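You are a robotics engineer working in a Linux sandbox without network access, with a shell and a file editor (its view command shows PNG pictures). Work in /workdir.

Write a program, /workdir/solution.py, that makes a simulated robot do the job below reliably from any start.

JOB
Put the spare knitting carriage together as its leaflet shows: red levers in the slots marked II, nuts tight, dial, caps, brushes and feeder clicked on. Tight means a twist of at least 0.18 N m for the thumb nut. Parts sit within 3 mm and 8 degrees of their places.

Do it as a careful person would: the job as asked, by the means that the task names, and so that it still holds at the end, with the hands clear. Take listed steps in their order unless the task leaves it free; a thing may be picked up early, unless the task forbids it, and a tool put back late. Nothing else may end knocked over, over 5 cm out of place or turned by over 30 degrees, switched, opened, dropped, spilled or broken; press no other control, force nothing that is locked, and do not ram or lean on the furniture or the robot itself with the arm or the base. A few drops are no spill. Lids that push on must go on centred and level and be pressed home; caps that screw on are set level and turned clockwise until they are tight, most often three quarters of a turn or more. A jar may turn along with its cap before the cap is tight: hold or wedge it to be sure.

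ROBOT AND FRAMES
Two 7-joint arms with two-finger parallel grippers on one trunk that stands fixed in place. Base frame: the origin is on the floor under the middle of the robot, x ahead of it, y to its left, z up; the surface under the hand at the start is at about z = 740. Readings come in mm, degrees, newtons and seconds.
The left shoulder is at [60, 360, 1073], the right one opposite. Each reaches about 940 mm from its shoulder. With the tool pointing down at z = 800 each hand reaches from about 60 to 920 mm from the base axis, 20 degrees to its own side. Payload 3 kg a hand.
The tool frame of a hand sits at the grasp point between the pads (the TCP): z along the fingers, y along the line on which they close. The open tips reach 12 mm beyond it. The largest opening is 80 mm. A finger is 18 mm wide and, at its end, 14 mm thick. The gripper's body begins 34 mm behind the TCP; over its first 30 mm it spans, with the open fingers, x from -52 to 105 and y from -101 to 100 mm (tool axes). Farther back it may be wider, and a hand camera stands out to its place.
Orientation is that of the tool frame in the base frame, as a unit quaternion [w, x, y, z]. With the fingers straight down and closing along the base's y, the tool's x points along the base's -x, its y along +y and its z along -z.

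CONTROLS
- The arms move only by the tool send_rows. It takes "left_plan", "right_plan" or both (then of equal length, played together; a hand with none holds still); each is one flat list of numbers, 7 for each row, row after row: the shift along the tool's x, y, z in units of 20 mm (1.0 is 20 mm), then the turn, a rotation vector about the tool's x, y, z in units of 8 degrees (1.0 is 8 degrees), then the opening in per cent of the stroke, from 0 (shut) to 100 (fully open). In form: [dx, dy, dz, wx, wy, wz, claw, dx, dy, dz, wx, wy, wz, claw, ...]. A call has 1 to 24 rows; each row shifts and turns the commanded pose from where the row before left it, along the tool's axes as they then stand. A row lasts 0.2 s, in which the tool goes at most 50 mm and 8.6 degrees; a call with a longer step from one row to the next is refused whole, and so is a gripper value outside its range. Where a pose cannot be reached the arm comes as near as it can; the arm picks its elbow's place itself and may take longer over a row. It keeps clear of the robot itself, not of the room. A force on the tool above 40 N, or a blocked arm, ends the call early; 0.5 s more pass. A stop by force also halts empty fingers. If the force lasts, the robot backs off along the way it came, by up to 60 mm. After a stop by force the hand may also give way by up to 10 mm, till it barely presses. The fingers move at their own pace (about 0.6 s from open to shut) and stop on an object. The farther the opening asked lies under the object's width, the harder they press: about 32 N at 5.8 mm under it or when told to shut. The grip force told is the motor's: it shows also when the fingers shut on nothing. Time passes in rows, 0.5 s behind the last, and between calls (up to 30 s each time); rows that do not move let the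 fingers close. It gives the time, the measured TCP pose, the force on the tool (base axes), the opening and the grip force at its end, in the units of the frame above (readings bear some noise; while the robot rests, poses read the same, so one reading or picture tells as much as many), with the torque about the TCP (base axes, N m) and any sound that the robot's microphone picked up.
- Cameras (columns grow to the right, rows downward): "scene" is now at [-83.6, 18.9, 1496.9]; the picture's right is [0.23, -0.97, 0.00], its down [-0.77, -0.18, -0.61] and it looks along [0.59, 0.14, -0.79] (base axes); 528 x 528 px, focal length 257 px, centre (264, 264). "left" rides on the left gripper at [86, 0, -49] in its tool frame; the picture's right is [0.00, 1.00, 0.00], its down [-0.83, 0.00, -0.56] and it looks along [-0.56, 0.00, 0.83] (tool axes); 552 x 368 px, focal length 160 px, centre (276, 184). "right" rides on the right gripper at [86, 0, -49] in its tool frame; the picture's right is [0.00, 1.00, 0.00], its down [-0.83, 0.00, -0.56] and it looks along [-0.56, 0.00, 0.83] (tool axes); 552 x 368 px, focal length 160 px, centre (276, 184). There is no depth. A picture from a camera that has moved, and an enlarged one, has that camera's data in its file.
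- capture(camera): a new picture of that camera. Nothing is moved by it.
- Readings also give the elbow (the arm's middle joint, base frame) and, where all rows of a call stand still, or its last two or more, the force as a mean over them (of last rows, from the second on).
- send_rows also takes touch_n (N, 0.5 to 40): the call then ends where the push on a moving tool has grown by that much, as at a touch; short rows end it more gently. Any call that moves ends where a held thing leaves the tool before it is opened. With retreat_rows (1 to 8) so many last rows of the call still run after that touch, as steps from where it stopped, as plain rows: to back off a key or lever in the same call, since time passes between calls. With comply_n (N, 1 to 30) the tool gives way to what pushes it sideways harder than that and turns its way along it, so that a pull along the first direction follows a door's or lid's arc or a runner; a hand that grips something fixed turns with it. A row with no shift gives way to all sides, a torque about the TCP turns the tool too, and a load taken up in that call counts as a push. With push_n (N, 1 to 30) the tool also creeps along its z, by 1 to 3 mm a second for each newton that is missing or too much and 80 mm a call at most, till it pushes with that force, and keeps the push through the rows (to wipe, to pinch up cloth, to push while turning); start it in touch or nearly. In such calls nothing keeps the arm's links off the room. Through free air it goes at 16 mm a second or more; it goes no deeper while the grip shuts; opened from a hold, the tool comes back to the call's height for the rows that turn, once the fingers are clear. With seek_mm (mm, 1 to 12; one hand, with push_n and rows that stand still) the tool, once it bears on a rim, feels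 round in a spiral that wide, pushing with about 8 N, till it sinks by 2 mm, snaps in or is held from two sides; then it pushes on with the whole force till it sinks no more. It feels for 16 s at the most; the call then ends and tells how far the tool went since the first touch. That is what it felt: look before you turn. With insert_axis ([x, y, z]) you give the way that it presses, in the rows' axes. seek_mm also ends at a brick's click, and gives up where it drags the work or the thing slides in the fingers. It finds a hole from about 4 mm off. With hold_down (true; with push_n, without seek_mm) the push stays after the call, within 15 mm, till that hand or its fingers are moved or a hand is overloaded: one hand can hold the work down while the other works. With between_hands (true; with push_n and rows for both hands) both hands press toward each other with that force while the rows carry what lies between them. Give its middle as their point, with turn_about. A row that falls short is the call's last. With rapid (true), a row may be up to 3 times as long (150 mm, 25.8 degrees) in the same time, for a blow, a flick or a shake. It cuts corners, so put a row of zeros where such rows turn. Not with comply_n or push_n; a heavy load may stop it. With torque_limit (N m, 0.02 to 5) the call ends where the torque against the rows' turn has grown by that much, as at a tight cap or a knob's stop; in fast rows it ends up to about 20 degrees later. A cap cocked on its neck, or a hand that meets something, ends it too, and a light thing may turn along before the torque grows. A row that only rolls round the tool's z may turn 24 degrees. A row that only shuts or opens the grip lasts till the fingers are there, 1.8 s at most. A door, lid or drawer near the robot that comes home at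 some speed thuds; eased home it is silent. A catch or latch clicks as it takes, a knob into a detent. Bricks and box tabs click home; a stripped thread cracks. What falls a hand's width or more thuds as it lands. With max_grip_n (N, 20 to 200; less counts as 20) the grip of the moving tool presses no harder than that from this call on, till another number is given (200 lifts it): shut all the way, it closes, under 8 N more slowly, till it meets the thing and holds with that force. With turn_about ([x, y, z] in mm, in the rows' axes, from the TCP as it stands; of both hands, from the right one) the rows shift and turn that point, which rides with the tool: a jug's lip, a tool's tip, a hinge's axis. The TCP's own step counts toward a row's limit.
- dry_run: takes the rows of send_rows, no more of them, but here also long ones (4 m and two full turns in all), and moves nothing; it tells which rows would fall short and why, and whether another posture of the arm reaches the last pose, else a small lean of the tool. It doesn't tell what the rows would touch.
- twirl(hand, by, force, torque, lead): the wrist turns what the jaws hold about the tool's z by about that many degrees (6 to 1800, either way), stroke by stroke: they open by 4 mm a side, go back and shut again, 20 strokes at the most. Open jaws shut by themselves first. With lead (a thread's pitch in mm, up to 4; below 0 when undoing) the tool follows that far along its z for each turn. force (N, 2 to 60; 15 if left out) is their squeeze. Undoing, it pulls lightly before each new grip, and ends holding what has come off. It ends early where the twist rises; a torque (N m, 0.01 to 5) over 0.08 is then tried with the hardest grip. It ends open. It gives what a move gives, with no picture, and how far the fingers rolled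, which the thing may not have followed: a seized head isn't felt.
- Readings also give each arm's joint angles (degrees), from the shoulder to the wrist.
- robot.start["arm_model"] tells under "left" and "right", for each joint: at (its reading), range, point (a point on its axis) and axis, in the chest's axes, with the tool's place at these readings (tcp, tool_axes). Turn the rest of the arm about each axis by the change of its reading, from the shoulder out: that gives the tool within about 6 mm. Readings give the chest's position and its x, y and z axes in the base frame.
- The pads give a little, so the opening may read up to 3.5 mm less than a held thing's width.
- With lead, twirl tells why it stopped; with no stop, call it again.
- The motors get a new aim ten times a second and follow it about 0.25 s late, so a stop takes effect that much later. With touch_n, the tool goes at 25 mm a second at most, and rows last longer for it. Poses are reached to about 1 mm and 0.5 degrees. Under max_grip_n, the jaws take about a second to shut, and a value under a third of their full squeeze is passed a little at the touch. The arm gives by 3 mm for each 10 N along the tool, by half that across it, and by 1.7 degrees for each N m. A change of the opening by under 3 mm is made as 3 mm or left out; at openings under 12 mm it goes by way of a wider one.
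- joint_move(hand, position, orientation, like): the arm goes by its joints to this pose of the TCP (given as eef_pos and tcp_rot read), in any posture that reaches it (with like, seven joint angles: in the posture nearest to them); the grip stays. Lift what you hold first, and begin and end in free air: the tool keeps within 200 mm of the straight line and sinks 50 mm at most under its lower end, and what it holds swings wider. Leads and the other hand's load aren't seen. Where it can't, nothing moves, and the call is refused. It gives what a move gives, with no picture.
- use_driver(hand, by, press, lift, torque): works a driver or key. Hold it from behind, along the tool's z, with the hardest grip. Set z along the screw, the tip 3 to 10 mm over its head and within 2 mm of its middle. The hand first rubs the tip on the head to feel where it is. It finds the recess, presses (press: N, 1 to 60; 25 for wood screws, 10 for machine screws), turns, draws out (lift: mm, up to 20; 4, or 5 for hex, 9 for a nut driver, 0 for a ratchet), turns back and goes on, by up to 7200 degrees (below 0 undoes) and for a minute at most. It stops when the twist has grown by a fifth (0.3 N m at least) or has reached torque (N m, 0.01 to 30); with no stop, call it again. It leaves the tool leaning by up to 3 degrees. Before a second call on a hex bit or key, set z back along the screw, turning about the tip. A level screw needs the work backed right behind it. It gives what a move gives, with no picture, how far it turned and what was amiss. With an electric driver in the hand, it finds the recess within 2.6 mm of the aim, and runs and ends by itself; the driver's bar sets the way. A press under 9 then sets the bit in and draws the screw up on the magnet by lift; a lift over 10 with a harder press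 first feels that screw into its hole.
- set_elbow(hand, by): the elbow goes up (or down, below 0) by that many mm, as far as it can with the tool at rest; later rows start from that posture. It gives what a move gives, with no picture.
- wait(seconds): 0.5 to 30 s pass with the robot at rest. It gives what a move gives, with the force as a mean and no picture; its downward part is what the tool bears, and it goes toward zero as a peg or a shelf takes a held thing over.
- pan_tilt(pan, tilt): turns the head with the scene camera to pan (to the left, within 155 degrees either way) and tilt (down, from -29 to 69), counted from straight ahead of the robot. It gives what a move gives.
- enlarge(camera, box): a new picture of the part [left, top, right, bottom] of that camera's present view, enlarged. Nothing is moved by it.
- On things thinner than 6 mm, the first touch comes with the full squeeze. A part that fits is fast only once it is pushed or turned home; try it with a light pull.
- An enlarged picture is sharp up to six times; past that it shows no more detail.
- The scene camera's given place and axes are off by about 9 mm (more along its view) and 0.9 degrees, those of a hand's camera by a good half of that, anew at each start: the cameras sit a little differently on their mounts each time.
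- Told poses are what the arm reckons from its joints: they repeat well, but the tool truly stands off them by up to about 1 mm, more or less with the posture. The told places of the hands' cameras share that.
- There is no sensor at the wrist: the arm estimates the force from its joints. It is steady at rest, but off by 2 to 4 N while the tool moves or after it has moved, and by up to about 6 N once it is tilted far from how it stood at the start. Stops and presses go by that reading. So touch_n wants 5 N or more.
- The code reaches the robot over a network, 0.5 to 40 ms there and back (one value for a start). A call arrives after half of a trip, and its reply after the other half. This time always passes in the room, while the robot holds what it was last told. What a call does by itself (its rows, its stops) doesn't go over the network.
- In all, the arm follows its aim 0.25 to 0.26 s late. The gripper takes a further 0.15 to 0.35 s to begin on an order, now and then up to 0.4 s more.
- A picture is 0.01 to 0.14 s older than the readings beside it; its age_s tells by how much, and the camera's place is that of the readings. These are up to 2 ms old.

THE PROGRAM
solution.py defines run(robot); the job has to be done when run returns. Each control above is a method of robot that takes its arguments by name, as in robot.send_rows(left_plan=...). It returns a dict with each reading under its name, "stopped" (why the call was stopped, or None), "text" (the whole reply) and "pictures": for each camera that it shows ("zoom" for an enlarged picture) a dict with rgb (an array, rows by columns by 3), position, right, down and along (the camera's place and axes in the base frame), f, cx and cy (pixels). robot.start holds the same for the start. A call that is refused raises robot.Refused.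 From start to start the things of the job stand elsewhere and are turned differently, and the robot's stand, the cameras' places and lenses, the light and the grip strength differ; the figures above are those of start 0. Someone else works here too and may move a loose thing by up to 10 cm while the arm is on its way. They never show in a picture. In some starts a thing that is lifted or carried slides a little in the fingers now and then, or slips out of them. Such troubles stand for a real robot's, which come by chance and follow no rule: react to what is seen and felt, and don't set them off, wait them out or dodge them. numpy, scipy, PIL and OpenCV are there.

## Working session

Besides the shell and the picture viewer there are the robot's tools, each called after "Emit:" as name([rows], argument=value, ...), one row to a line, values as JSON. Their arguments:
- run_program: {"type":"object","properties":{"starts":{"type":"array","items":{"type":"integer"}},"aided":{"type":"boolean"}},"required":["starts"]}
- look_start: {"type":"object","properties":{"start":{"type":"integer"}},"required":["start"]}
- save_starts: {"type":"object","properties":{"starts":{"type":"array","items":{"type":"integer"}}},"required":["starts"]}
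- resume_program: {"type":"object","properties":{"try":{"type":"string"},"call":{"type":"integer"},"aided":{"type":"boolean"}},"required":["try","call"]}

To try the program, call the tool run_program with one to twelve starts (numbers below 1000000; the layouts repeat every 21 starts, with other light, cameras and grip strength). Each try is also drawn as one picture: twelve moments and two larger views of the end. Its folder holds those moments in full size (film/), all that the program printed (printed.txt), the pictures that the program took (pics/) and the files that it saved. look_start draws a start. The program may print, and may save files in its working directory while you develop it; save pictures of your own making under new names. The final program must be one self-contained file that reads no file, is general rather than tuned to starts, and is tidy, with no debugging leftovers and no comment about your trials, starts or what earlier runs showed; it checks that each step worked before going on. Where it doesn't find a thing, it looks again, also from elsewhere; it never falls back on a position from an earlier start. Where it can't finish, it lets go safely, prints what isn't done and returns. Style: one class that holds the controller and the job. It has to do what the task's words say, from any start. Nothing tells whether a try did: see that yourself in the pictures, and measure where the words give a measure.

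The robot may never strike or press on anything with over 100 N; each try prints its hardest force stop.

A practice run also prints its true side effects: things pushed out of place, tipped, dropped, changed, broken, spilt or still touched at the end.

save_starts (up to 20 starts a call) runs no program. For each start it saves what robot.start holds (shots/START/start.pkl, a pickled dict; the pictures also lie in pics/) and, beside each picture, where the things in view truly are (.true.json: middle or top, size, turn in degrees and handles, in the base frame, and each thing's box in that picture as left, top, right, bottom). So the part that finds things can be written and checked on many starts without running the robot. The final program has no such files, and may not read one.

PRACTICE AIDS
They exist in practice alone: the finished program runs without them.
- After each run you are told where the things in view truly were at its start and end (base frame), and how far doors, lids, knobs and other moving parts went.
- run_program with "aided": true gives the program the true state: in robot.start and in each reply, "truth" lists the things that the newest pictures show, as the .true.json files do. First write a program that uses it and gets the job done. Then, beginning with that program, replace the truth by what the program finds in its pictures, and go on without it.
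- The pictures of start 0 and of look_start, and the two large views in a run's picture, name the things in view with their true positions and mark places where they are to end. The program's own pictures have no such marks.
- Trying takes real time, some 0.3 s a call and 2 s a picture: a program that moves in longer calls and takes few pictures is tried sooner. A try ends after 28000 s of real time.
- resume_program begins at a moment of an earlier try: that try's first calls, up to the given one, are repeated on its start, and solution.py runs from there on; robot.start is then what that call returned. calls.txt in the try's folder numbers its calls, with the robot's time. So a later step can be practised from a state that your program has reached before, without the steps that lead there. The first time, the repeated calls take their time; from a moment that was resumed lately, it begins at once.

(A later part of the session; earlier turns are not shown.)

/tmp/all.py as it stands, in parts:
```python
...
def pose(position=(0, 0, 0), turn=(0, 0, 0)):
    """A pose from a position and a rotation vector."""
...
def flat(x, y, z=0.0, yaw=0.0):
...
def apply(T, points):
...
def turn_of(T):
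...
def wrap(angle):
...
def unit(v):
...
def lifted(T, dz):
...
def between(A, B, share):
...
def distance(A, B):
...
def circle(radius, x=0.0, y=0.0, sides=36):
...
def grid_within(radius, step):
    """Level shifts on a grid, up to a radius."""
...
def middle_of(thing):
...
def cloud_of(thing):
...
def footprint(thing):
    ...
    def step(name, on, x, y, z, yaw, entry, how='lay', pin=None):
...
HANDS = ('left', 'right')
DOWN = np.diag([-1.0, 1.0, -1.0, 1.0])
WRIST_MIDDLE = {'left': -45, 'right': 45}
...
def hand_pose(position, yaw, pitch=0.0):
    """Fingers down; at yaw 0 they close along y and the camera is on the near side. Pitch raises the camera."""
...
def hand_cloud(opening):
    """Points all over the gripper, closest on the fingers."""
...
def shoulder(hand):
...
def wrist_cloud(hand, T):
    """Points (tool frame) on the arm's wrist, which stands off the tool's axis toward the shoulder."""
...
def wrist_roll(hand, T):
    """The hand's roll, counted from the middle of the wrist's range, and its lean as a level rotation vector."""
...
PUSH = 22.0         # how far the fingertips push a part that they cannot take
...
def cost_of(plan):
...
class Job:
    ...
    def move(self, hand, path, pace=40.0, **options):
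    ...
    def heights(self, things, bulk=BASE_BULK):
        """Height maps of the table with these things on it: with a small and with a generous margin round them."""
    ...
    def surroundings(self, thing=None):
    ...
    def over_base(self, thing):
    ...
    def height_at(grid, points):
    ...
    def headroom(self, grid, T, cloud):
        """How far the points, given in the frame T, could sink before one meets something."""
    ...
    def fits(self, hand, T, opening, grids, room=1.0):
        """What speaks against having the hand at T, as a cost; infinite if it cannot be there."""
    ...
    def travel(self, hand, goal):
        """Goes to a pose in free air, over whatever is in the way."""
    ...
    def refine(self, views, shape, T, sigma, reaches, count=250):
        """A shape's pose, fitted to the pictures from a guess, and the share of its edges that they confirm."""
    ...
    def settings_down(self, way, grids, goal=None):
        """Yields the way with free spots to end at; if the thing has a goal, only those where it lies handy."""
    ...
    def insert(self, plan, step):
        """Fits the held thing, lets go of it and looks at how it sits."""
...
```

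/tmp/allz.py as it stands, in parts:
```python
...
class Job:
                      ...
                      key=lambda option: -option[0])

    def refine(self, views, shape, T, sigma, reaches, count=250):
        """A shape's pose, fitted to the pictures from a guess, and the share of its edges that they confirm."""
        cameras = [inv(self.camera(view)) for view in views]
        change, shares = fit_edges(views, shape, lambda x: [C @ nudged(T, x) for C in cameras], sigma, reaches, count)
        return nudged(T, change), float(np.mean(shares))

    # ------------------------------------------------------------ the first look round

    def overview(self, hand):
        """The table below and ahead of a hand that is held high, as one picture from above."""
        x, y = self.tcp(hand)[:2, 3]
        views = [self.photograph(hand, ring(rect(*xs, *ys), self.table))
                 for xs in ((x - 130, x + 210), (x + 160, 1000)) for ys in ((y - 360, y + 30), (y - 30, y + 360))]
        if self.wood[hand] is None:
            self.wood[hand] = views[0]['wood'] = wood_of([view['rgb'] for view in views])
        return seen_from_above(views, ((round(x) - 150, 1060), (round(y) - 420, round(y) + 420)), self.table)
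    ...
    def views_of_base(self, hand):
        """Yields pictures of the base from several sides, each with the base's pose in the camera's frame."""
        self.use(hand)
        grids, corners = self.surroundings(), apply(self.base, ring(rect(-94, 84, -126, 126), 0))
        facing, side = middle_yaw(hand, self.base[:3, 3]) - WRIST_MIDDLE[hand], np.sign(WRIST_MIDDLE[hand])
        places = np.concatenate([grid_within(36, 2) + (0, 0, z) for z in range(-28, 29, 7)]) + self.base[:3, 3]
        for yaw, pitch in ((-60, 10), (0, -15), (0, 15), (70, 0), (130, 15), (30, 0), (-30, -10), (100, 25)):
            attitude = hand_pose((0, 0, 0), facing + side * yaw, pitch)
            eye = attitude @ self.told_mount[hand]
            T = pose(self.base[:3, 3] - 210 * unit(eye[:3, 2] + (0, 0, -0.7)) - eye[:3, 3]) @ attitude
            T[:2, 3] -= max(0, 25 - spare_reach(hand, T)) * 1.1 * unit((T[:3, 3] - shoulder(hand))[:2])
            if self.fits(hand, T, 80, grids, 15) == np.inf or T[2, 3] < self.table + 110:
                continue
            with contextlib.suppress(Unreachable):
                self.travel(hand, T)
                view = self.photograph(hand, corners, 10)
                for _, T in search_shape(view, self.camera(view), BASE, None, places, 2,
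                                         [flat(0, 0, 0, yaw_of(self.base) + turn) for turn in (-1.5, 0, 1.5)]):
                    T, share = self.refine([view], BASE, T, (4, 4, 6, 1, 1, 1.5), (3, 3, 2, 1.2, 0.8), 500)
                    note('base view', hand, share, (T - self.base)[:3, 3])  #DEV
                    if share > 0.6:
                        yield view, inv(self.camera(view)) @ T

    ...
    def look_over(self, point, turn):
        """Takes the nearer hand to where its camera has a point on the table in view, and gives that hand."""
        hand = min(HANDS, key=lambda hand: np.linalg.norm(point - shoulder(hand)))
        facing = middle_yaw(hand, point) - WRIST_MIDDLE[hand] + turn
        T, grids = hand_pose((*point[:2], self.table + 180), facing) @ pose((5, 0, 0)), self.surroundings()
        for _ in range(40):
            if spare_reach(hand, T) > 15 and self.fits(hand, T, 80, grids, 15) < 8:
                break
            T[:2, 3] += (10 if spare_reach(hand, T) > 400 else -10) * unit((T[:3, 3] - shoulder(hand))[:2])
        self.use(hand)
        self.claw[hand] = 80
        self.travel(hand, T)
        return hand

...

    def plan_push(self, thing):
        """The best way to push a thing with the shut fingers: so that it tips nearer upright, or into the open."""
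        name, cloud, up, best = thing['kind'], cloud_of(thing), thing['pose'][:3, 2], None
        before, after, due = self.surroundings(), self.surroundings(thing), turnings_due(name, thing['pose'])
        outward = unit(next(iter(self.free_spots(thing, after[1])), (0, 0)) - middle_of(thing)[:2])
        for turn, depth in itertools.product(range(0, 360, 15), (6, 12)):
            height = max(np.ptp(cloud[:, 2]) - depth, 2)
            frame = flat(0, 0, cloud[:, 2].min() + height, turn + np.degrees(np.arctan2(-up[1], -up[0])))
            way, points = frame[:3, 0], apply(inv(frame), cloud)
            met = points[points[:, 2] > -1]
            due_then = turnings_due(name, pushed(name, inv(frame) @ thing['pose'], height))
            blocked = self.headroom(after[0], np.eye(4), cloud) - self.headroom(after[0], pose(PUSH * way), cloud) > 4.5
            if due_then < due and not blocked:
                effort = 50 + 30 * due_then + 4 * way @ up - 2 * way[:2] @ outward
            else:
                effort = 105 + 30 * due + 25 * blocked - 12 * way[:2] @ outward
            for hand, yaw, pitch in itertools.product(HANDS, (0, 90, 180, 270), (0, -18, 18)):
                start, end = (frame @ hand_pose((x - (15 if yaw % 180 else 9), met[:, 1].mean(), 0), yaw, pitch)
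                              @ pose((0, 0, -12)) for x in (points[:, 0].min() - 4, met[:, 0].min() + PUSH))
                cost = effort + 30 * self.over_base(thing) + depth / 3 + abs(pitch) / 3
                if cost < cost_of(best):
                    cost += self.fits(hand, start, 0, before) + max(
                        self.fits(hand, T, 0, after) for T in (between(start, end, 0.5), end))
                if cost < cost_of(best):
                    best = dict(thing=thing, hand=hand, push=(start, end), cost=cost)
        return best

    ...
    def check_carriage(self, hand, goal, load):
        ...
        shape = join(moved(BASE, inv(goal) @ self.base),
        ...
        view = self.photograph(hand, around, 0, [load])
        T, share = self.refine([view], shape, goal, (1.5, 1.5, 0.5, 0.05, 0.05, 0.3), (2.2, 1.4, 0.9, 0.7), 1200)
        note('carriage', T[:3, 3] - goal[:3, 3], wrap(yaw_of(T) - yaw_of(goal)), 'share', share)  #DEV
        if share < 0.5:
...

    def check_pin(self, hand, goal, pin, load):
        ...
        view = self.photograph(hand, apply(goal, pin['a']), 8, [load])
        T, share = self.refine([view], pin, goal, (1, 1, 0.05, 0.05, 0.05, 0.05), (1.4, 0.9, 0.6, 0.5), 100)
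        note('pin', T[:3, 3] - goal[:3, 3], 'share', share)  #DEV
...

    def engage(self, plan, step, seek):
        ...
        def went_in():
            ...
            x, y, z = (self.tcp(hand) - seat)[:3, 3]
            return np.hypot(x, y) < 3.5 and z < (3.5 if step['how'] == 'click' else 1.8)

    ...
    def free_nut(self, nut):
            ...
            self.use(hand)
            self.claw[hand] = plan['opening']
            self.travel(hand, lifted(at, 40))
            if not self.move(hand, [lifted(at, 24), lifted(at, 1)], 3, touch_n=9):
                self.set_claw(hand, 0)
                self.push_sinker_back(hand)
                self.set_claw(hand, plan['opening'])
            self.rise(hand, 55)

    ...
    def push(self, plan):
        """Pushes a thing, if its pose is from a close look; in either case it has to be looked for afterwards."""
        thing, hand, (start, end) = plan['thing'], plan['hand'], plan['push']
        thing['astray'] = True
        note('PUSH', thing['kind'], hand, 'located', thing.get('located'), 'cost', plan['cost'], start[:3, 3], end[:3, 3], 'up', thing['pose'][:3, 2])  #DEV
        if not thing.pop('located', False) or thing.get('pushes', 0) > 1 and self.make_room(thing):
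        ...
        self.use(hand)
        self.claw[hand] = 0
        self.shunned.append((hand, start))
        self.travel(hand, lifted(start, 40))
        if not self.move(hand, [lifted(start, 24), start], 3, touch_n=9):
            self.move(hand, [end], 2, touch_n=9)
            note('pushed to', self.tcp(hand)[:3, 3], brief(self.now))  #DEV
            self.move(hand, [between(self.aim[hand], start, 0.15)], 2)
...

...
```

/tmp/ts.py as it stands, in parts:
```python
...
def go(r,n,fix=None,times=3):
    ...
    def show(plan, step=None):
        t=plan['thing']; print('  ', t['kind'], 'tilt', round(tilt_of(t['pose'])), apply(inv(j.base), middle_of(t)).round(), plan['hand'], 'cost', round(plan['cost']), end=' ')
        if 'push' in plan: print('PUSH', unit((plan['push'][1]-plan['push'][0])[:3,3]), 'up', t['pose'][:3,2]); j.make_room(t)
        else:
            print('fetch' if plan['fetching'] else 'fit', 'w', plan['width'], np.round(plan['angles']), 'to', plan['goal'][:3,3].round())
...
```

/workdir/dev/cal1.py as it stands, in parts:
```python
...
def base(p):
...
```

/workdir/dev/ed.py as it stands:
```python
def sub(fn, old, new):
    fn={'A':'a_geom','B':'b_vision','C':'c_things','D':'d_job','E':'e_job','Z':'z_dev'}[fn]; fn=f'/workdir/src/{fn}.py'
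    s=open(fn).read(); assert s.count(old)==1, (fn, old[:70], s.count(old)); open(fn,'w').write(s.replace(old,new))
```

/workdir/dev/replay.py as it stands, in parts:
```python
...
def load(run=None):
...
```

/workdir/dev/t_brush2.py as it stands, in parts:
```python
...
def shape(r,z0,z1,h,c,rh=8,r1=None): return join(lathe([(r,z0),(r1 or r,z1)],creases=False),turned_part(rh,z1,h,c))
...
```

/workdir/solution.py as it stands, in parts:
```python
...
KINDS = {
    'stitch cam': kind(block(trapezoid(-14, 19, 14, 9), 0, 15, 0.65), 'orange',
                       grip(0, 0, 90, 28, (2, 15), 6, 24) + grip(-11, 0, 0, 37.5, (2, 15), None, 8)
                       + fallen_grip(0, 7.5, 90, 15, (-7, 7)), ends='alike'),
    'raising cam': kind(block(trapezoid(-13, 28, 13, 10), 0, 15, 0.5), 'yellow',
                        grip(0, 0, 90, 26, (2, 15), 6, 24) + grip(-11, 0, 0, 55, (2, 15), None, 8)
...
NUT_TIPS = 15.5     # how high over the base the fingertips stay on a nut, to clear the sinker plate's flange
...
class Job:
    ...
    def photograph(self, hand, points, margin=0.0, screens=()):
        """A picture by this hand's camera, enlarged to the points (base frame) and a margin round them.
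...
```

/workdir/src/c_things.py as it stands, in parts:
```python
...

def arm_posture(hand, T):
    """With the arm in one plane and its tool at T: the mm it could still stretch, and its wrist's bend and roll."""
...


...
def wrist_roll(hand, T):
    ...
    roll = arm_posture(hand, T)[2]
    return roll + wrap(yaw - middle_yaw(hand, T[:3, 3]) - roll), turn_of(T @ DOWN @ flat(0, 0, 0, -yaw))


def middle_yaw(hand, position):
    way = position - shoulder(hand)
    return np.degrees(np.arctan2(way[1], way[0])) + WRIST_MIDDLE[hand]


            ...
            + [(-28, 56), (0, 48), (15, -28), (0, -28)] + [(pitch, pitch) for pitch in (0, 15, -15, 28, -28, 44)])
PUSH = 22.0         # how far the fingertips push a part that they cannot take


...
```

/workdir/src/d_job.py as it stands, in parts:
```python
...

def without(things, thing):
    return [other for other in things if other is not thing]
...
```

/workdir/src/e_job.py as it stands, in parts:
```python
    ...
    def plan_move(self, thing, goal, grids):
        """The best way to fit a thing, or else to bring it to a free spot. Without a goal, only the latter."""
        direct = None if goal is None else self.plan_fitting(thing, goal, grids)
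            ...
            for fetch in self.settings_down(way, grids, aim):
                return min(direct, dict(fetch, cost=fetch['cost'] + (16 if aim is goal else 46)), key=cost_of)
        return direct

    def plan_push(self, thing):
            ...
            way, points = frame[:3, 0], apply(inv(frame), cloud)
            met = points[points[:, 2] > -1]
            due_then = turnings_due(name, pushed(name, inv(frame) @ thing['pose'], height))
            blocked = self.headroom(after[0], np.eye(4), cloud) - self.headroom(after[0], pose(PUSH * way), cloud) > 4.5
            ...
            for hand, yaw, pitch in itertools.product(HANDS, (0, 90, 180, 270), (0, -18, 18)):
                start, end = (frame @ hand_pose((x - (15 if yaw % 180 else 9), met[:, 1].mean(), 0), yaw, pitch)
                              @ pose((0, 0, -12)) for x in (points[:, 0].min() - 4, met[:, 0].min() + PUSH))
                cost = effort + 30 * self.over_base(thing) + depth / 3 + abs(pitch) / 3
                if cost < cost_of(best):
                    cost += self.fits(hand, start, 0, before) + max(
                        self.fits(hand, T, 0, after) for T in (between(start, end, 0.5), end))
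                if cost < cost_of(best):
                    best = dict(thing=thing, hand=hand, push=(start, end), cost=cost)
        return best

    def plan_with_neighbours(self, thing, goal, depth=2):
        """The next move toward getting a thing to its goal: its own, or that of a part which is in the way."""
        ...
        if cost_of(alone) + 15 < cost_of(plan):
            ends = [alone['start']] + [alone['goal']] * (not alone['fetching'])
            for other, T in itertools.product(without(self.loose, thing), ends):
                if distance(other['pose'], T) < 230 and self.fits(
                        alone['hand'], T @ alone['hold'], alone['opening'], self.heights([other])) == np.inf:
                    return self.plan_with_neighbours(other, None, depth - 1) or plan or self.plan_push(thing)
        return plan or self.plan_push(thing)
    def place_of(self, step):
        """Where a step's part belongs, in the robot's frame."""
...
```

```bash
cd /workdir && cp -r src dev/src_v7 && cd dev && python3 - <<'E'
from ed import sub
sub('C', """PUSH = 22.0         # how far the fingertips push a part that they cannot take
""", """PUSH, DRAW = 22.0, 55.0     # how far the fingertips push a part that they cannot take, or draw one from afar
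""")
sub('C', '''def arm_posture(hand, T):''', '''def nearer_hand(point):
    return min(HANDS, key=lambda hand: np.linalg.norm(point - shoulder(hand)))


def bearing(hand, point):
    """The direction from a hand's shoulder to a point, as a yaw."""
    x, y, _ = point - shoulder(hand)
    return np.degrees(np.arctan2(y, x))


def arm_posture(hand, T):''')
sub('C', '''    return roll + wrap(yaw - middle_yaw(hand, T[:3, 3]) - roll), turn_of(T @ DOWN @ flat(0, 0, 0, -yaw))


def middle_yaw(hand, position):
    way = position - shoulder(hand)
    return np.degrees(np.arctan2(way[1], way[0])) + WRIST_MIDDLE[hand]
''', '''    return roll + wrap(yaw - middle_yaw(hand, T[:3, 3]) - roll), turn_of(T @ DOWN @ flat(0, 0, 0, -yaw))


def middle_yaw(hand, position):
    return bearing(hand, position) + WRIST_MIDDLE[hand]
''')
sub('D', "facing, side = middle_yaw(hand, self.base[:3, 3]) - WRIST_MIDDLE[hand], np.sign(WRIST_MIDDLE[hand])",
    "facing, side = bearing(hand, self.base[:3, 3]), np.sign(WRIST_MIDDLE[hand])")
sub('D', '''        hand = min(HANDS, key=lambda hand: np.linalg.norm(point - shoulder(hand)))
        facing = middle_yaw(hand, point) - WRIST_MIDDLE[hand] + turn
        T, grids = hand_pose((*point[:2], self.table + 180), facing) @ pose((5, 0, 0)), self.surroundings()
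''', '''        hand, grids = nearer_hand(point), self.surroundings()
        T = hand_pose((*point[:2], self.table + 180), bearing(hand, point) + turn) @ pose((5, 0, 0))
''')
sub('D', '''    # ------------------------------------------------------------ the first look round
''', '''    def pinpoint(self, view, shape, T, *settings):
        """Refines a pose in one picture; if that confirms little, also from guesses a few mm to each side."""
        first = self.refine([view], shape, T, *settings)
        if first[1] > 0.65:
            return first
        others = [self.refine([view], shape, pose((x, y, 0)) @ T, *settings) for x, y in circle(3, sides=6)]
        return max([first] + others, key=lambda option: option[1] + 0.1 * (option is first))

    # ------------------------------------------------------------ the first look round
''')
sub('E', "T, share = self.refine([view], shape, goal, (1.5, 1.5, 0.5, 0.05, 0.05, 0.3), (2.2, 1.4, 0.9, 0.7), 1200)",
         "T, share = self.pinpoint(view, shape, goal, (1.5, 1.5, 0.5, 0.05, 0.05, 0.3), (2.2, 1.4, 0.9, 0.7), 1200)")
sub('E', "T, share = self.refine([view], pin, goal, (1, 1, 0.05, 0.05, 0.05, 0.05), (1.4, 0.9, 0.6, 0.5), 100)",
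         "T, share = self.pinpoint(view, pin, goal, (1, 1, 0.05, 0.05, 0.05, 0.05), (1.4, 0.9, 0.6, 0.5), 100)")
sub('E', "return np.hypot(x, y) < 3.5 and z < (3.5 if step['how'] == 'click' else 1.8)",
         "return np.hypot(x, y) < (5.5 if step['pin'] else 3.5) and z < (3.5 if step['how'] == 'click' else 1.8)")
sub('E', '''    def plan_push(self, thing):
        """The best way to push a thing with the shut fingers: so that it tips nearer upright, or into the open."""
        name, cloud, up, best = thing['kind'], cloud_of(thing), thing['pose'][:3, 2], None
''', '''    def blocked(self, cloud, shift, grids):
        """Whether something stands in the way of these points as they slide."""
        now, *later = (self.headroom(grids[0], pose(share * shift), cloud) for share in (0, 0.5, 1))
        return now - min(later) > 4.5

    def plan_draw(self, thing):
        """The best way to draw a far thing nearer, with one fingertip of the open hand pressed on its top."""
        middle, outline, best = middle_of(thing), footprint(thing), None
        hand, before, after = nearer_hand(middle), self.surroundings(), self.surroundings(thing)
        if np.linalg.norm((middle - shoulder(hand))[:2]) < 840:
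            return None
        spots = [spot for spot in grid_within(80, 4) + middle if cv2.pointPolygonTest(outline, spot[:2], True) > 3]
        for aside in (0, 35, -35):
            stroke = apply(flat(0, 0, 0, bearing(hand, middle) + aside), (-DRAW, 0, -1))
            effort = 70 + abs(aside) / 5 + 25 * self.blocked(cloud_of(thing), stroke, after)
            for spot, turn in itertools.product(spots, (40, -40, 20, -20)):
                top = np.append(spot[:2], self.height_at(before[0], spot[None]))
                start = hand_pose(top, bearing(hand, middle) + 180 + turn, 55) @ pose((9, -47 * np.sign(turn), -12))
                cost = effort + np.linalg.norm(top - (*middle[:2], self.table)) / 2
                if cost < cost_of(best):
                    cost += self.fits(hand, lifted(start, 2), 80, before) + max(
                        self.fits(hand, pose(share * stroke) @ start, 80, after) for share in (0, 0.5, 1))
                if cost < cost_of(best):
                    best = dict(thing=thing, hand=hand, opening=80, start=lifted(start, -5), stroke=stroke, cost=cost)
        return best

    def plan_push(self, thing):
        """The best way to push a thing with the shut fingers: so that it tips nearer upright, or into the open.

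        A far thing may be drawn instead.
        """
        name, cloud, up, best = thing['kind'], cloud_of(thing), thing['pose'][:3, 2], self.plan_draw(thing)
''')
sub('E', "            blocked = self.headroom(after[0], np.eye(4), cloud) - self.headroom(after[0], pose(PUSH * way), cloud) > 4.5\n",
         "            blocked = self.blocked(cloud, PUSH * way, after)\n")
sub('E', "best = dict(thing=thing, hand=hand, push=(start, end), cost=cost)",
         "best = dict(thing=thing, hand=hand, opening=0, start=start, stroke=(end - start)[:3, 3], cost=cost)")
sub('E', '''        """Pushes a thing, if its pose is from a close look; in either case it has to be looked for afterwards."""
        thing, hand, (start, end) = plan['thing'], plan['hand'], plan['push']
''', '''        """Pushes or draws a thing, if its pose is from a close look; in any case it is looked for afterwards."""
        thing, hand, start = plan['thing'], plan['hand'], plan['start']
''')
sub('E', "start[:3, 3], end[:3, 3], 'up'", "start[:3, 3], plan['stroke'], 'up'")
sub('E', '''        self.claw[hand] = 0
        self.shunned.append((hand, start))
        self.travel(hand, lifted(start, 40))
        if not self.move(hand, [lifted(start, 24), start], 3, touch_n=9):
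            self.move(hand, [end], 2, touch_n=9)
''', '''        self.claw[hand] = plan['opening']
        self.shunned.append((hand, start))
        self.travel(hand, lifted(start, 40))
        touched = self.move(hand, [lifted(start, 24), start], 2, touch_n=8)
        if plan['opening'] or not touched:
            self.move(hand, [pose(plan['stroke']) @ self.aim[hand]], 2, touch_n=9)
''')
sub('E', "        if 'push' in plan:\n", "        if 'stroke' in plan:\n")
E
sed -i "s/if 'push' in plan: print('PUSH', unit((plan\['push'\]\[1\]-plan\['push'\]\[0\])\[:3,3\])/if 'stroke' in plan: print('PUSH', plan['opening'], plan['start'][:3,3], plan['stroke']/" t_state.py; grep -n "'push'" /tmp/ts.py *.py; python3 t_state.py 030_start49:88 030_start49:134; cat replay.py
```

```text
/tmp/ts.py:9:        if 'push' in plan: print('PUSH', unit((plan['push'][1]-plan['push'][0])[:3,3]), 'up', t['pose'][:3,2]); j.make_room(t)
030_start49:88 fit a stitch cam
   stitch cam tilt 0 [ 309. -297.  -14.] right cost 120 PUSH 80 [ 927.17 -191.43  764.18] [-53.49 -12.8   -1.  ] up [ 0. -0.  1.]
   time 2.5
030_start49:134 fit a stitch cam
   stitch cam tilt 0 [ 309. -297.  -14.] right cost 160 PUSH 80 [ 899.89 -119.08  764.18] [-53.49 -12.8   -1.  ] up [ 0. -0.  1.]
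   time 1.9
"""python3 dev/replay.py RUN [own]: plays a run's recorded replies to the present sources (or the run's own solution)."""
import sys, pickle, glob, os, numpy as np, cv2
np.set_printoptions(precision=2, suppress=True, linewidth=170)
def records(run):
    out=[]
    with open(f'{run}/log.pkl','rb') as f:
        while True:
            try: out.append(pickle.load(f))
            except Exception: return out
def full(reply):
    return dict(reply,pictures={c:dict(p,rgb=cv2.imdecode(p['rgb'],1)) for c,p in reply.get('pictures',{}).items()})
class Fake:
    class Refused(Exception): pass
    def __init__(s,run,upto=10**9): s.r=records(run)[:upto+1]; s.k=0; s.start=full(s.r[0][2])
    def __getattr__(s,name):
        def call(**a):
            s.k+=1
            if s.k>=len(s.r): raise SystemExit('end of record')
            n,_,rep=s.r[s.k]
            if n!=name: raise SystemExit(f'diverged at {s.k}: {name} vs recorded {n}')
            if isinstance(rep,str): raise s.Refused(rep)
            return full(rep)
        return call
def load(run=None):
    G={}
    if run: exec(compile(open(f'{run}/solution.py').read(),f'{run}/solution.py','exec'),G)
    else:
        src=''.join(open(f).read() for f in sorted(glob.glob('/workdir/src/[a-z]_*.py'))); open('/tmp/allz.py','w').write(src); exec(compile(src,'/tmp/allz.py','exec'),G)
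    os.makedirs('/tmp/rp',exist_ok=True); G['_STATE'].update(save=False,dir='/tmp/rp'); return G
if __name__=='__main__':
    run=sys.argv[1]; G=load(run if 'own' in sys.argv else None); G['run'](Fake(run))
```

```bash
cd /workdir/dev && cat > /tmp/d1.py <<'E'
import sys, pickle; sys.path.insert(0,'/workdir/dev')
from replay import *
G=load(); globals().update(G)
for n in (88,134):
    j=Job.__new__(Job); vars(j).update(pickle.load(open(f'/workdir/runs/030_start49/state{n:03d}.pkl','rb')))
    t=next(t for t in j.loose if t['kind']=='stitch cam'); p=j.plan_draw(t)
    b,a=j.surroundings(),j.surroundings(t)
    print(n,p['cost'],j.blocked(cloud_of(t),p['stroke'],a),[j.fits('right',pose(s*p['stroke'])@lifted(p['start'],5),80,a) for s in (0,.5,1)], j.fits('right',lifted(p['start'],7),80,b), arm_posture('right',lifted(p['start'],5)), wrist_roll('right',p['start']), len(j.shunned))
    print([(o['kind'],middle_of(o).round()) for o in j.loose if middle_of(o)[0]>800])
E
python3 /tmp/d1.py
```

```text
88 120.2479683794703 True [np.float64(8.214346030679335), np.float64(1.2017691409322413), np.float64(9.185295920625745)] 8.047064393375834 (np.float64(1.6756671182040463), np.float64(25.414128653572803), np.float64(60.85230830702747)) (np.float64(97.45398742960435), array([-24.58, -49.2 ,  -0.  ])) 0
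[('stitch cam', array([ 948., -147.,  747.])), ('slip lever', array([ 893., -192.,  756.])), ('handle', array([864., 521., 766.]))]
134 160.23739916447548 False [np.float64(40.82909352666379), np.float64(36.609922880698036), np.float64(36.596707604430144)] 40.67618260505459 (np.float64(10.973780513829752), np.float64(19.67723809479918), np.float64(-150.6583113948875)) (np.float64(-187.54223031342622), array([ 44.19, -32.74,   0.  ])) 0
[('stitch cam', array([ 948., -147.,  747.])), ('handle', array([864., 521., 766.]))]
```

```bash
cd /workdir/dev && cat >> /tmp/d1.py <<'E'
hand='right'; middle=middle_of(t)
for back in (0,4,8):
  for turn in (-40,-20):
    top=np.append(middle[:2]-back*unit((middle-shoulder(hand))[:2]),755)
    start = hand_pose(top, bearing(hand, middle) + 180 + turn, 55) @ pose((9, -47 * np.sign(turn), -12))
    print(back,turn,j.height_at(b[0],top[None]),j.fits(hand,lifted(start,2),80,b),[j.fits(hand,pose(s*p['stroke'])@start,80,a) for s in (0,.5,1)],[(round(j.headroom(a[0],pose(s*p['stroke'])@start,hand_cloud(80)),1),round(j.headroom(a[1],pose(s*p['stroke'])@start,wrist_cloud(hand,start)),1)) for s in (0,.5,1)],arm_posture(hand,start)[0])
print([(o['kind'],middle_of(o).round()) for o in j.loose if middle_of(o)[0]>600])
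E
python3 /tmp/d1.py | tail -7 | sed 's/np.float64//g'
```

```text
0 -40 [754.92] inf [inf, inf, inf] [(12.6, -8.8), (12.1, -16.6), (0.8, 14.9)] 4.301121073216336
0 -20 [754.92] inf [inf, inf, inf] [(12.6, -35.8), (12.1, -36.8), (7.6, -26.2)] 0.027463743567750498
4 -40 [754.92] 6.100214804704086 [(6.26850555553293), inf, inf] [(12.6, 7.1), (12.1, -0.7), (-3.1, 15.0)] 8.132021976951705
4 -20 [754.92] inf [inf, inf, inf] [(12.6, -35.7), (12.1, -36.7), (3.7, -26.2)] 3.8050576869603674
8 -40 [754.92] 4.948545110241385 [(5.117639203540032), inf, inf] [(12.6, 7.3), (8.9, -0.5), (-3.1, 15.2)] 11.961279216761795
8 -20 [754.92] inf [inf, inf, inf] [(12.6, -35.7), (12.1, -36.7), (3.7, -26.2)] 7.580382988968154
[('slip lever', array([ 695., -180.,  756.])), ('ring', array([ 604., -243.,  744.])), ('dial', array([ 700., -350.,  748.])), ('nut', array([ 612., -159.,  750.])), ('stitch cam', array([ 948., -147.,  747.])), ('tripper', array([ 741., -272.,  749.])), ('slip lever', array([735., -65., 756.])), ('brush', array([ 798., -152.,  749.])), ('handle', array([864., 521., 766.])), ('feeder', array([ 773., -214.,  753.])), ('cover', array([615., 491., 759.]))]
```

```bash
cd /workdir/dev && python3 - <<'E'
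from ed import sub
s=open('/workdir/src/e_job.py').read()
a=s.index('    def plan_draw(self, thing):'); b=s.index('    def plan_push(self, thing):')
s=s[:a]+'''    def plan_draw(self, thing, grids):
        """The best way to draw a far thing nearer, with one fingertip of the open hand pressed on its top."""
        middle, outline, hand, best = middle_of(thing), footprint(thing), nearer_hand(middle_of(thing)), None
        if np.linalg.norm((middle - shoulder(hand))[:2]) < 840:
            return None
        own, facing = self.heights([thing]), bearing(hand, middle)
        spots = [spot for spot in grid_within(80, 4) + middle if cv2.pointPolygonTest(outline, spot[:2], True) > 3]
        for length, aside in itertools.product((DRAW, DRAW / 2), (0, 35, -35)):
            stroke = apply(flat(0, 0, 0, facing + aside), (-length, 0, -1))
            effort = 80 - length / 4 + abs(aside) / 5 + 25 * self.blocked(cloud_of(thing), stroke, grids)
            for spot, turn, pitch in itertools.product(spots, (40, -40, 20, -20), (47, 55)):
                top = np.append(spot[:2], self.height_at(own[0], spot[None]))
                start = hand_pose(top, facing + 180 + turn, pitch) @ pose((9, -47 * np.sign(turn), -12))
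                plan = dict(thing=thing, hand=hand, opening=80, start=start, stroke=stroke,
                            cost=effort + np.linalg.norm(top - (*middle[:2], self.table)) / 2)
                if plan['cost'] < cost_of(best) and self.fits(hand, lifted(start, 2), 80, own) < np.inf:
                    plan['cost'] += max(self.fits(hand, T, 80, grids) for T in hand_poses(plan))
                    best = min(best, plan, key=cost_of)
        return best

'''+s[b:]
open('/workdir/src/e_job.py','w').write(s)
sub('E', '''or into the open.

        A far thing may be drawn instead.
        """
        name, cloud, up, best = thing['kind'], cloud_of(thing), thing['pose'][:3, 2], self.plan_draw(thing)
''', '''or into the open."""
        name, cloud, up, best = thing['kind'], cloud_of(thing), thing['pose'][:3, 2], None
''')
sub('E', '''cost=fetch['cost'] + (16 if aim is goal else 46)), key=cost_of)
        return direct
''', '''cost=fetch['cost'] + (16 if aim is goal else 46)), key=cost_of)
        return direct or self.plan_draw(thing, grids)
''')
sub('E', '''        """The best way to fit a thing, or else to bring it to a free spot. Without a goal, only the latter."""''',
 '''        """The best way to fit a thing, or else to bring it to a handier place. Without a goal, only the latter."""''')
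sub('E', '''            ends = [alone['start']] + [alone['goal']] * (not alone['fetching'])
            for other, T in itertools.product(without(self.loose, thing), ends):
                if distance(other['pose'], T) < 230 and self.fits(
                        alone['hand'], T @ alone['hold'], alone['opening'], self.heights([other])) == np.inf:
''', '''            for other, T in itertools.product(without(self.loose, thing), hand_poses(alone)):
                if distance(other['pose'], T) < 260 and self.fits(
                        alone['hand'], T, alone['opening'], self.heights([other])) == np.inf:
''')
sub('D', '''def without(things, thing):''', '''def hand_poses(plan):
    """Where a plan needs room for the hand."""
    if 'stroke' in plan:
        return [pose(share * plan['stroke']) @ plan['start'] for share in (0, 0.5, 1)]
    return [T @ plan['hold'] for T in [plan['start']] + [plan['goal']] * (not plan['fetching'])]


def without(things, thing):''')
sub('E', '''        thing, hand, start = plan['thing'], plan['hand'], plan['start']
        thing['astray'] = True''', '''        thing, hand, start, drawing = plan['thing'], plan['hand'], plan['start'], plan['opening'] > 0
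        thing['astray'] = True''')
sub('E', '''        touched = self.move(hand, [lifted(start, 24), start], 2, touch_n=8)
        if plan['opening'] or not touched:
''', '''        touched = self.move(hand, [lifted(start, 24), lifted(start, -4 * drawing)], 2, touch_n=8)
        if drawing or not touched:
''')
sub('E', '''                start, end = (frame @ hand_pose((x - (15 if yaw % 180 else 9), met[:, 1].mean(), 0), yaw, pitch)
                              @ pose((0, 0, -12)) for x in (points[:, 0].min() - 4, met[:, 0].min() + PUSH))
                cost = effort + 30 * self.over_base(thing) + depth / 3 + abs(pitch) / 3
                if cost < cost_of(best):
                    cost += self.fits(hand, start, 0, before) + max(
                        self.fits(hand, T, 0, after) for T in (between(start, end, 0.5), end))
                if cost < cost_of(best):
                    best = dict(thing=thing, hand=hand, opening=0, start=start, stroke=(end - start)[:3, 3], cost=cost)
''', '''                tip = (behind - (15 if yaw % 180 else 9), met[:, 1].mean(), 0)
                plan = dict(thing=thing, hand=hand, opening=0, stroke=(met[:, 0].min() + PUSH - behind) * way,
                            start=frame @ hand_pose(tip, yaw, pitch) @ pose((0, 0, -12)),
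                            cost=effort + 30 * self.over_base(thing) + depth / 3 + abs(pitch) / 3)
                if plan['cost'] < cost_of(best):
                    plan['cost'] += self.fits(hand, plan['start'], 0, before) + max(
                        self.fits(hand, T, 0, after) for T in hand_poses(plan)[1:])
                    best = min(best, plan, key=cost_of)
''')
sub('E', "            met = points[points[:, 2] > -1]\n", "            met, behind = points[points[:, 2] > -1], points[:, 0].min() - 4\n")
E
python3 t_state.py 030_start49:88 030_start49:134
cat > /tmp/d2.py <<'E'
"""Random outward moves of far parts: does the planner get them in?"""
import sys, pickle, glob, time, copy; sys.path.insert(0,'/workdir/dev')
from replay import *
G=load(); globals().update(G)
rng=np.random.default_rng(int(sys.argv[1]))
for r in sorted(glob.glob('/workdir/runs/030_*')):
    f=sorted(glob.glob(r+'/state*.pkl'))[0]
    j0=Job.__new__(Job); vars(j0).update(pickle.load(open(f,'rb')))
    for k,t0 in enumerate(j0.loose):
        rad=lambda t: np.linalg.norm((middle_of(t)-shoulder(nearer_hand(middle_of(t))))[:2])
        if rad(t0)<800: continue
        j=copy.deepcopy(j0); t=j.loose[k]; g=j.surroundings(t)
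        for _ in range(200):
            a=rng.uniform(0,6.28); T=pose(rng.uniform(50,100)*np.array([np.cos(a),np.sin(a),0]))@t0['pose']; n=dict(t,pose=T)
            if rad(n)>880 and j.headroom(g[1],np.eye(4),cloud_of(n))>-2: break
        else: continue
        t['pose']=T; step=next(s for s in j.steps if s['kind']==t['kind']); out=[f"{r[-7:]} {t['kind']} r={rad(t):.0f}"]; t1=time.time()
        for _ in range(6):
            p=j.plan_with_neighbours(t,j.place_of(step))
            if not p: out.append('NONE'); break
            o=p['thing']
            if 'stroke' in p: o['pose']=pose(p['stroke']*(.8,.8,0))@o['pose']; out.append(f"{'draw' if p['opening'] else 'PUSH'}({'' if o is t else o['kind']}{p['cost']:.0f})")
            else:
                o['pose']=p['goal']; out.append(f"{'fetch' if p['fetching'] else 'fit'}({'' if o is t else o['kind']}{p['cost']:.0f})")
                if o is t: break
        print(*out, f'{time.time()-t1:.0f}s', flush=True)
E
(python3 /tmp/d2.py 1 > /tmp/d2a.txt 2>&1 &) ; timeout 500 python3 /tmp/d2.py 2; cat /tmp/d2a.txt
```

```text
030_start49:88 fit a stitch cam
   stitch cam tilt 0 [ 309. -297.  -14.] right cost 87 PUSH 80 [ 911.17 -191.43  769.18] [-26.75  -6.4   -1.  ] up [ 0. -0.  1.]
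   time 2.4
030_start49:134 fit a stitch cam
   stitch cam tilt 0 [ 309. -297.  -14.] right cost 82 PUSH 80 [ 913.08 -192.18  769.69] [-53.49 -12.8   -1.  ] up [ 0. -0.  1.]
   time 1.4
start47 nut r=892 fetch(41) 3s
start47 hold lever r=896 fetch(58) 4s
start49 stitch cam r=934 NONE 1s
start49 slip lever r=906 fetch(52) 2s
start49 handle r=884 fetch(45) 2s
start52 slip lever r=896 fetch(40) 1s
start52 brush r=897 fetch(hold lever25) fetch(63) 4s
start52 hold lever r=890 fetch(35) 1s
start53 nut r=887 fetch(74) 2s
start53 brush r=905 draw(79) fetch(28) 3s
start53 brush r=938 NONE 2s
start54 ring r=891 NONE 3s
start55 dial r=899 draw(86) fetch(38) 9s
start55 hold lever r=904 draw(88) fetch(34) 3s
start55 handle r=911 draw(95) fetch(33) 6s
start56 brush r=886 fetch(82) 2s
start60 stitch cam r=925 NONE 1s
start60 stitch cam r=886 draw(87) fetch(71) 3s
start47 nut r=894 fetch(56) 3s
start47 hold lever r=881 fetch(48) 4s
start49 stitch cam r=887 draw(82) fetch(30) 2s
start49 slip lever r=919 draw(89) fetch(31) 3s
start49 handle r=893 fetch(48) 2s
start52 slip lever r=917 draw(98) fetch(40) 2s
start52 brush r=895 fetch(56) 3s
start52 hold lever r=892 fetch(37) 1s
start53 nut r=888 fetch(91) 1s
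start53 brush r=898 fetch(62) 2s
start53 brush r=889 draw(93) fetch(nut25) fetch(46) 10s
start54 ring r=903 draw(75) fetch(28) 5s
start55 dial r=899 draw(77) fetch(27) 4s
start55 hold lever r=896 fetch(77) 1s
start55 handle r=918 draw(97) fetch(35) 6s
start56 brush r=892 fetch(105) 2s
start56 handle r=882 fetch(33) 2s
```

```bash
cd /workdir/dev && python3 - <<'E'
from ed import sub
sub('E', '''        for way, aim in [(way, goal) for way in ways[:4]] + [(way, None) for way in ways if not direct]:
            for fetch in self.settings_down(way, grids, aim):
                return min(direct, dict(fetch, cost=fetch['cost'] + (16 if aim is goal else 46)), key=cost_of)
        return direct or self.plan_draw(thing, grids)
''', '''        aims = [(way, goal) for way in ways[:4]] + [(way, None) for way in ways if not direct]
        fetches = (dict(fetch, cost=fetch['cost'] + (16 if aim is goal else 46))
                   for way, aim in aims for fetch in self.settings_down(way, grids, aim))
        plan = min(direct, next(fetches, None), key=cost_of)
        return plan if cost_of(plan) < 75 else min(plan, self.plan_draw(thing, grids), key=cost_of)
''')
sub('E', "-47 * np.sign(turn)", "-50 * np.sign(turn)")
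E
sed -i 's/r={rad(t):.0f}"/r={rad(t):.0f} {apply(inv(j.leaflet),middle_of(t))[:2].round()} {middle_of(t)[:2].round()}"/' /tmp/d2.py; (timeout 500 python3 /tmp/d2.py 3 > /tmp/d2a.txt 2>&1 &) ; timeout 500 python3 /tmp/d2.py 2 | grep -E "NONE|PUSH"; grep -E "NONE|PUSH" /tmp/d2a.txt; wc -l /tmp/d2a.txt
```

```text
start49 stitch cam r=934 [ 164. -246.] [941. -50.] NONE 1s
start53 brush r=938 [ 214. -358.] [ 992. -256.] NONE 2s
start60 stitch cam r=925 [ 142. -241.] [944. -86.] NONE 1s
start56 brush r=894 [ 107. -252.] [894. -39.] NONE 1s
18 /tmp/d2a.txt
```

```bash
cd /workdir && python3 dev/build.py final && awk 'length>120 {print FILENAME":"NR": "$0}' solution.py; python3 -m pyflakes solution.py 2>&1 | head; python3 -m pycodestyle --max-line-length=120 solution.py 2>&1 | head -5; grep -n "note(\|inject\|checkpoint\|DEV" solution.py
```

```text
2160 lines
solution.py:531:     points = np.concatenate([np.linspace(a, b, int(np.linalg.norm(b - a) / gap) + 2) for a, b in zip(shape['a'], shape['b'])])
solution.py:949:                     + 0.05 * abs(take) + 8 * (put > 50) + 60 / bite + 50 / way['width'] + 0.5 * abs(gap - 14) + 5 * rank)
solution.py:1873:                     self.move(hand, [lifted(self.aim[hand], seat[2, 3] - self.aim[hand][2, 3] - 14)], 1.5, touch_n=force)
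solution.py:1894:         T, share = self.refine([view], KINDS[thing['kind']]['shape'], goal, (2, 2, 0.05, 0.05, 0.05, 2), (2.5, 1.5, 1, 0.7))
solution.py:1904:         axis, grids, options = np.array([*nut['pose'][:2, 3], self.base[2, 3] + NUT_TIPS + 12]), self.surroundings(nut), []
python3.13: No module named pyflakes
python3.13: No module named pycodestyle
```

```bash
cd /workdir/dev && python3 - <<'E'
from ed import sub
sub('C', '''    points = np.concatenate([np.linspace(a, b, int(np.linalg.norm(b - a) / gap) + 2) for a, b in zip(shape['a'], shape['b'])])
''', '''    points = np.concatenate([np.linspace(a, b, int(np.linalg.norm(b - a) / gap) + 2)
                             for a, b in zip(shape['a'], shape['b'])])
''')
sub('C', '''                    + 0.05 * abs(take) + 8 * (put > 50) + 60 / bite + 50 / way['width'] + 0.5 * abs(gap - 14) + 5 * rank)
''', '''                    + 0.05 * abs(take) + 8 * (put > 50) + 60 / bite + 50 / way['width'] + abs(gap - 14) / 2 + 5 * rank)
''')
sub('E', '''                    self.move(hand, [lifted(self.aim[hand], seat[2, 3] - self.aim[hand][2, 3] - 14)], 1.5, touch_n=force)
''', '''                    self.move(hand, [at_height(self.aim[hand], seat[2, 3] - 14)], 1.5, touch_n=force)
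''')
sub('A', '''def nudged(T, change):''', '''def at_height(T, z):
    return lifted(T, z - T[2, 3])


def nudged(T, change):''')
sub('D', "return [lifted(T, z - T[2, 3]) for T, z in zip(path, needed)] + [goal]", "return [at_height(T, z) for T, z in zip(path, needed)] + [goal]")
sub('E', "self.move(hand, [lifted(self.aim[hand], self.table + 12 - self.aim[hand][2, 3])], 4, touch_n=7)", "self.move(hand, [at_height(self.aim[hand], self.table + 12)], 4, touch_n=7)")
sub('E', '''        goal = plan['goal']
        view = self.photograph(hand, cloud_of(dict(thing, pose=goal)), 8, self.fitted)
        T, share = self.refine([view], KINDS[thing['kind']]['shape'], goal, (2, 2, 0.05, 0.05, 0.05, 2), (2.5, 1.5, 1, 0.7))
''', '''        goal, shape = plan['goal'], KINDS[thing['kind']]['shape']
        view = self.photograph(hand, cloud_of(dict(thing, pose=goal)), 8, self.fitted)
        T, share = self.refine([view], shape, goal, (2, 2, 0.05, 0.05, 0.05, 2), (2.5, 1.5, 1, 0.7))
''')
sub('E', '''        axis, grids, options = np.array([*nut['pose'][:2, 3], self.base[2, 3] + NUT_TIPS + 12]), self.surroundings(nut), []
''', '''        axis = np.array([*nut['pose'][:2, 3], self.base[2, 3] + NUT_TIPS + 12])
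        grids, options = self.surroundings(nut), []
''')
E
cd .. && python3 dev/build.py final && awk 'length>120' solution.py; python3 dev/build.py dev
```

```text
2166 lines
2327 lines
```

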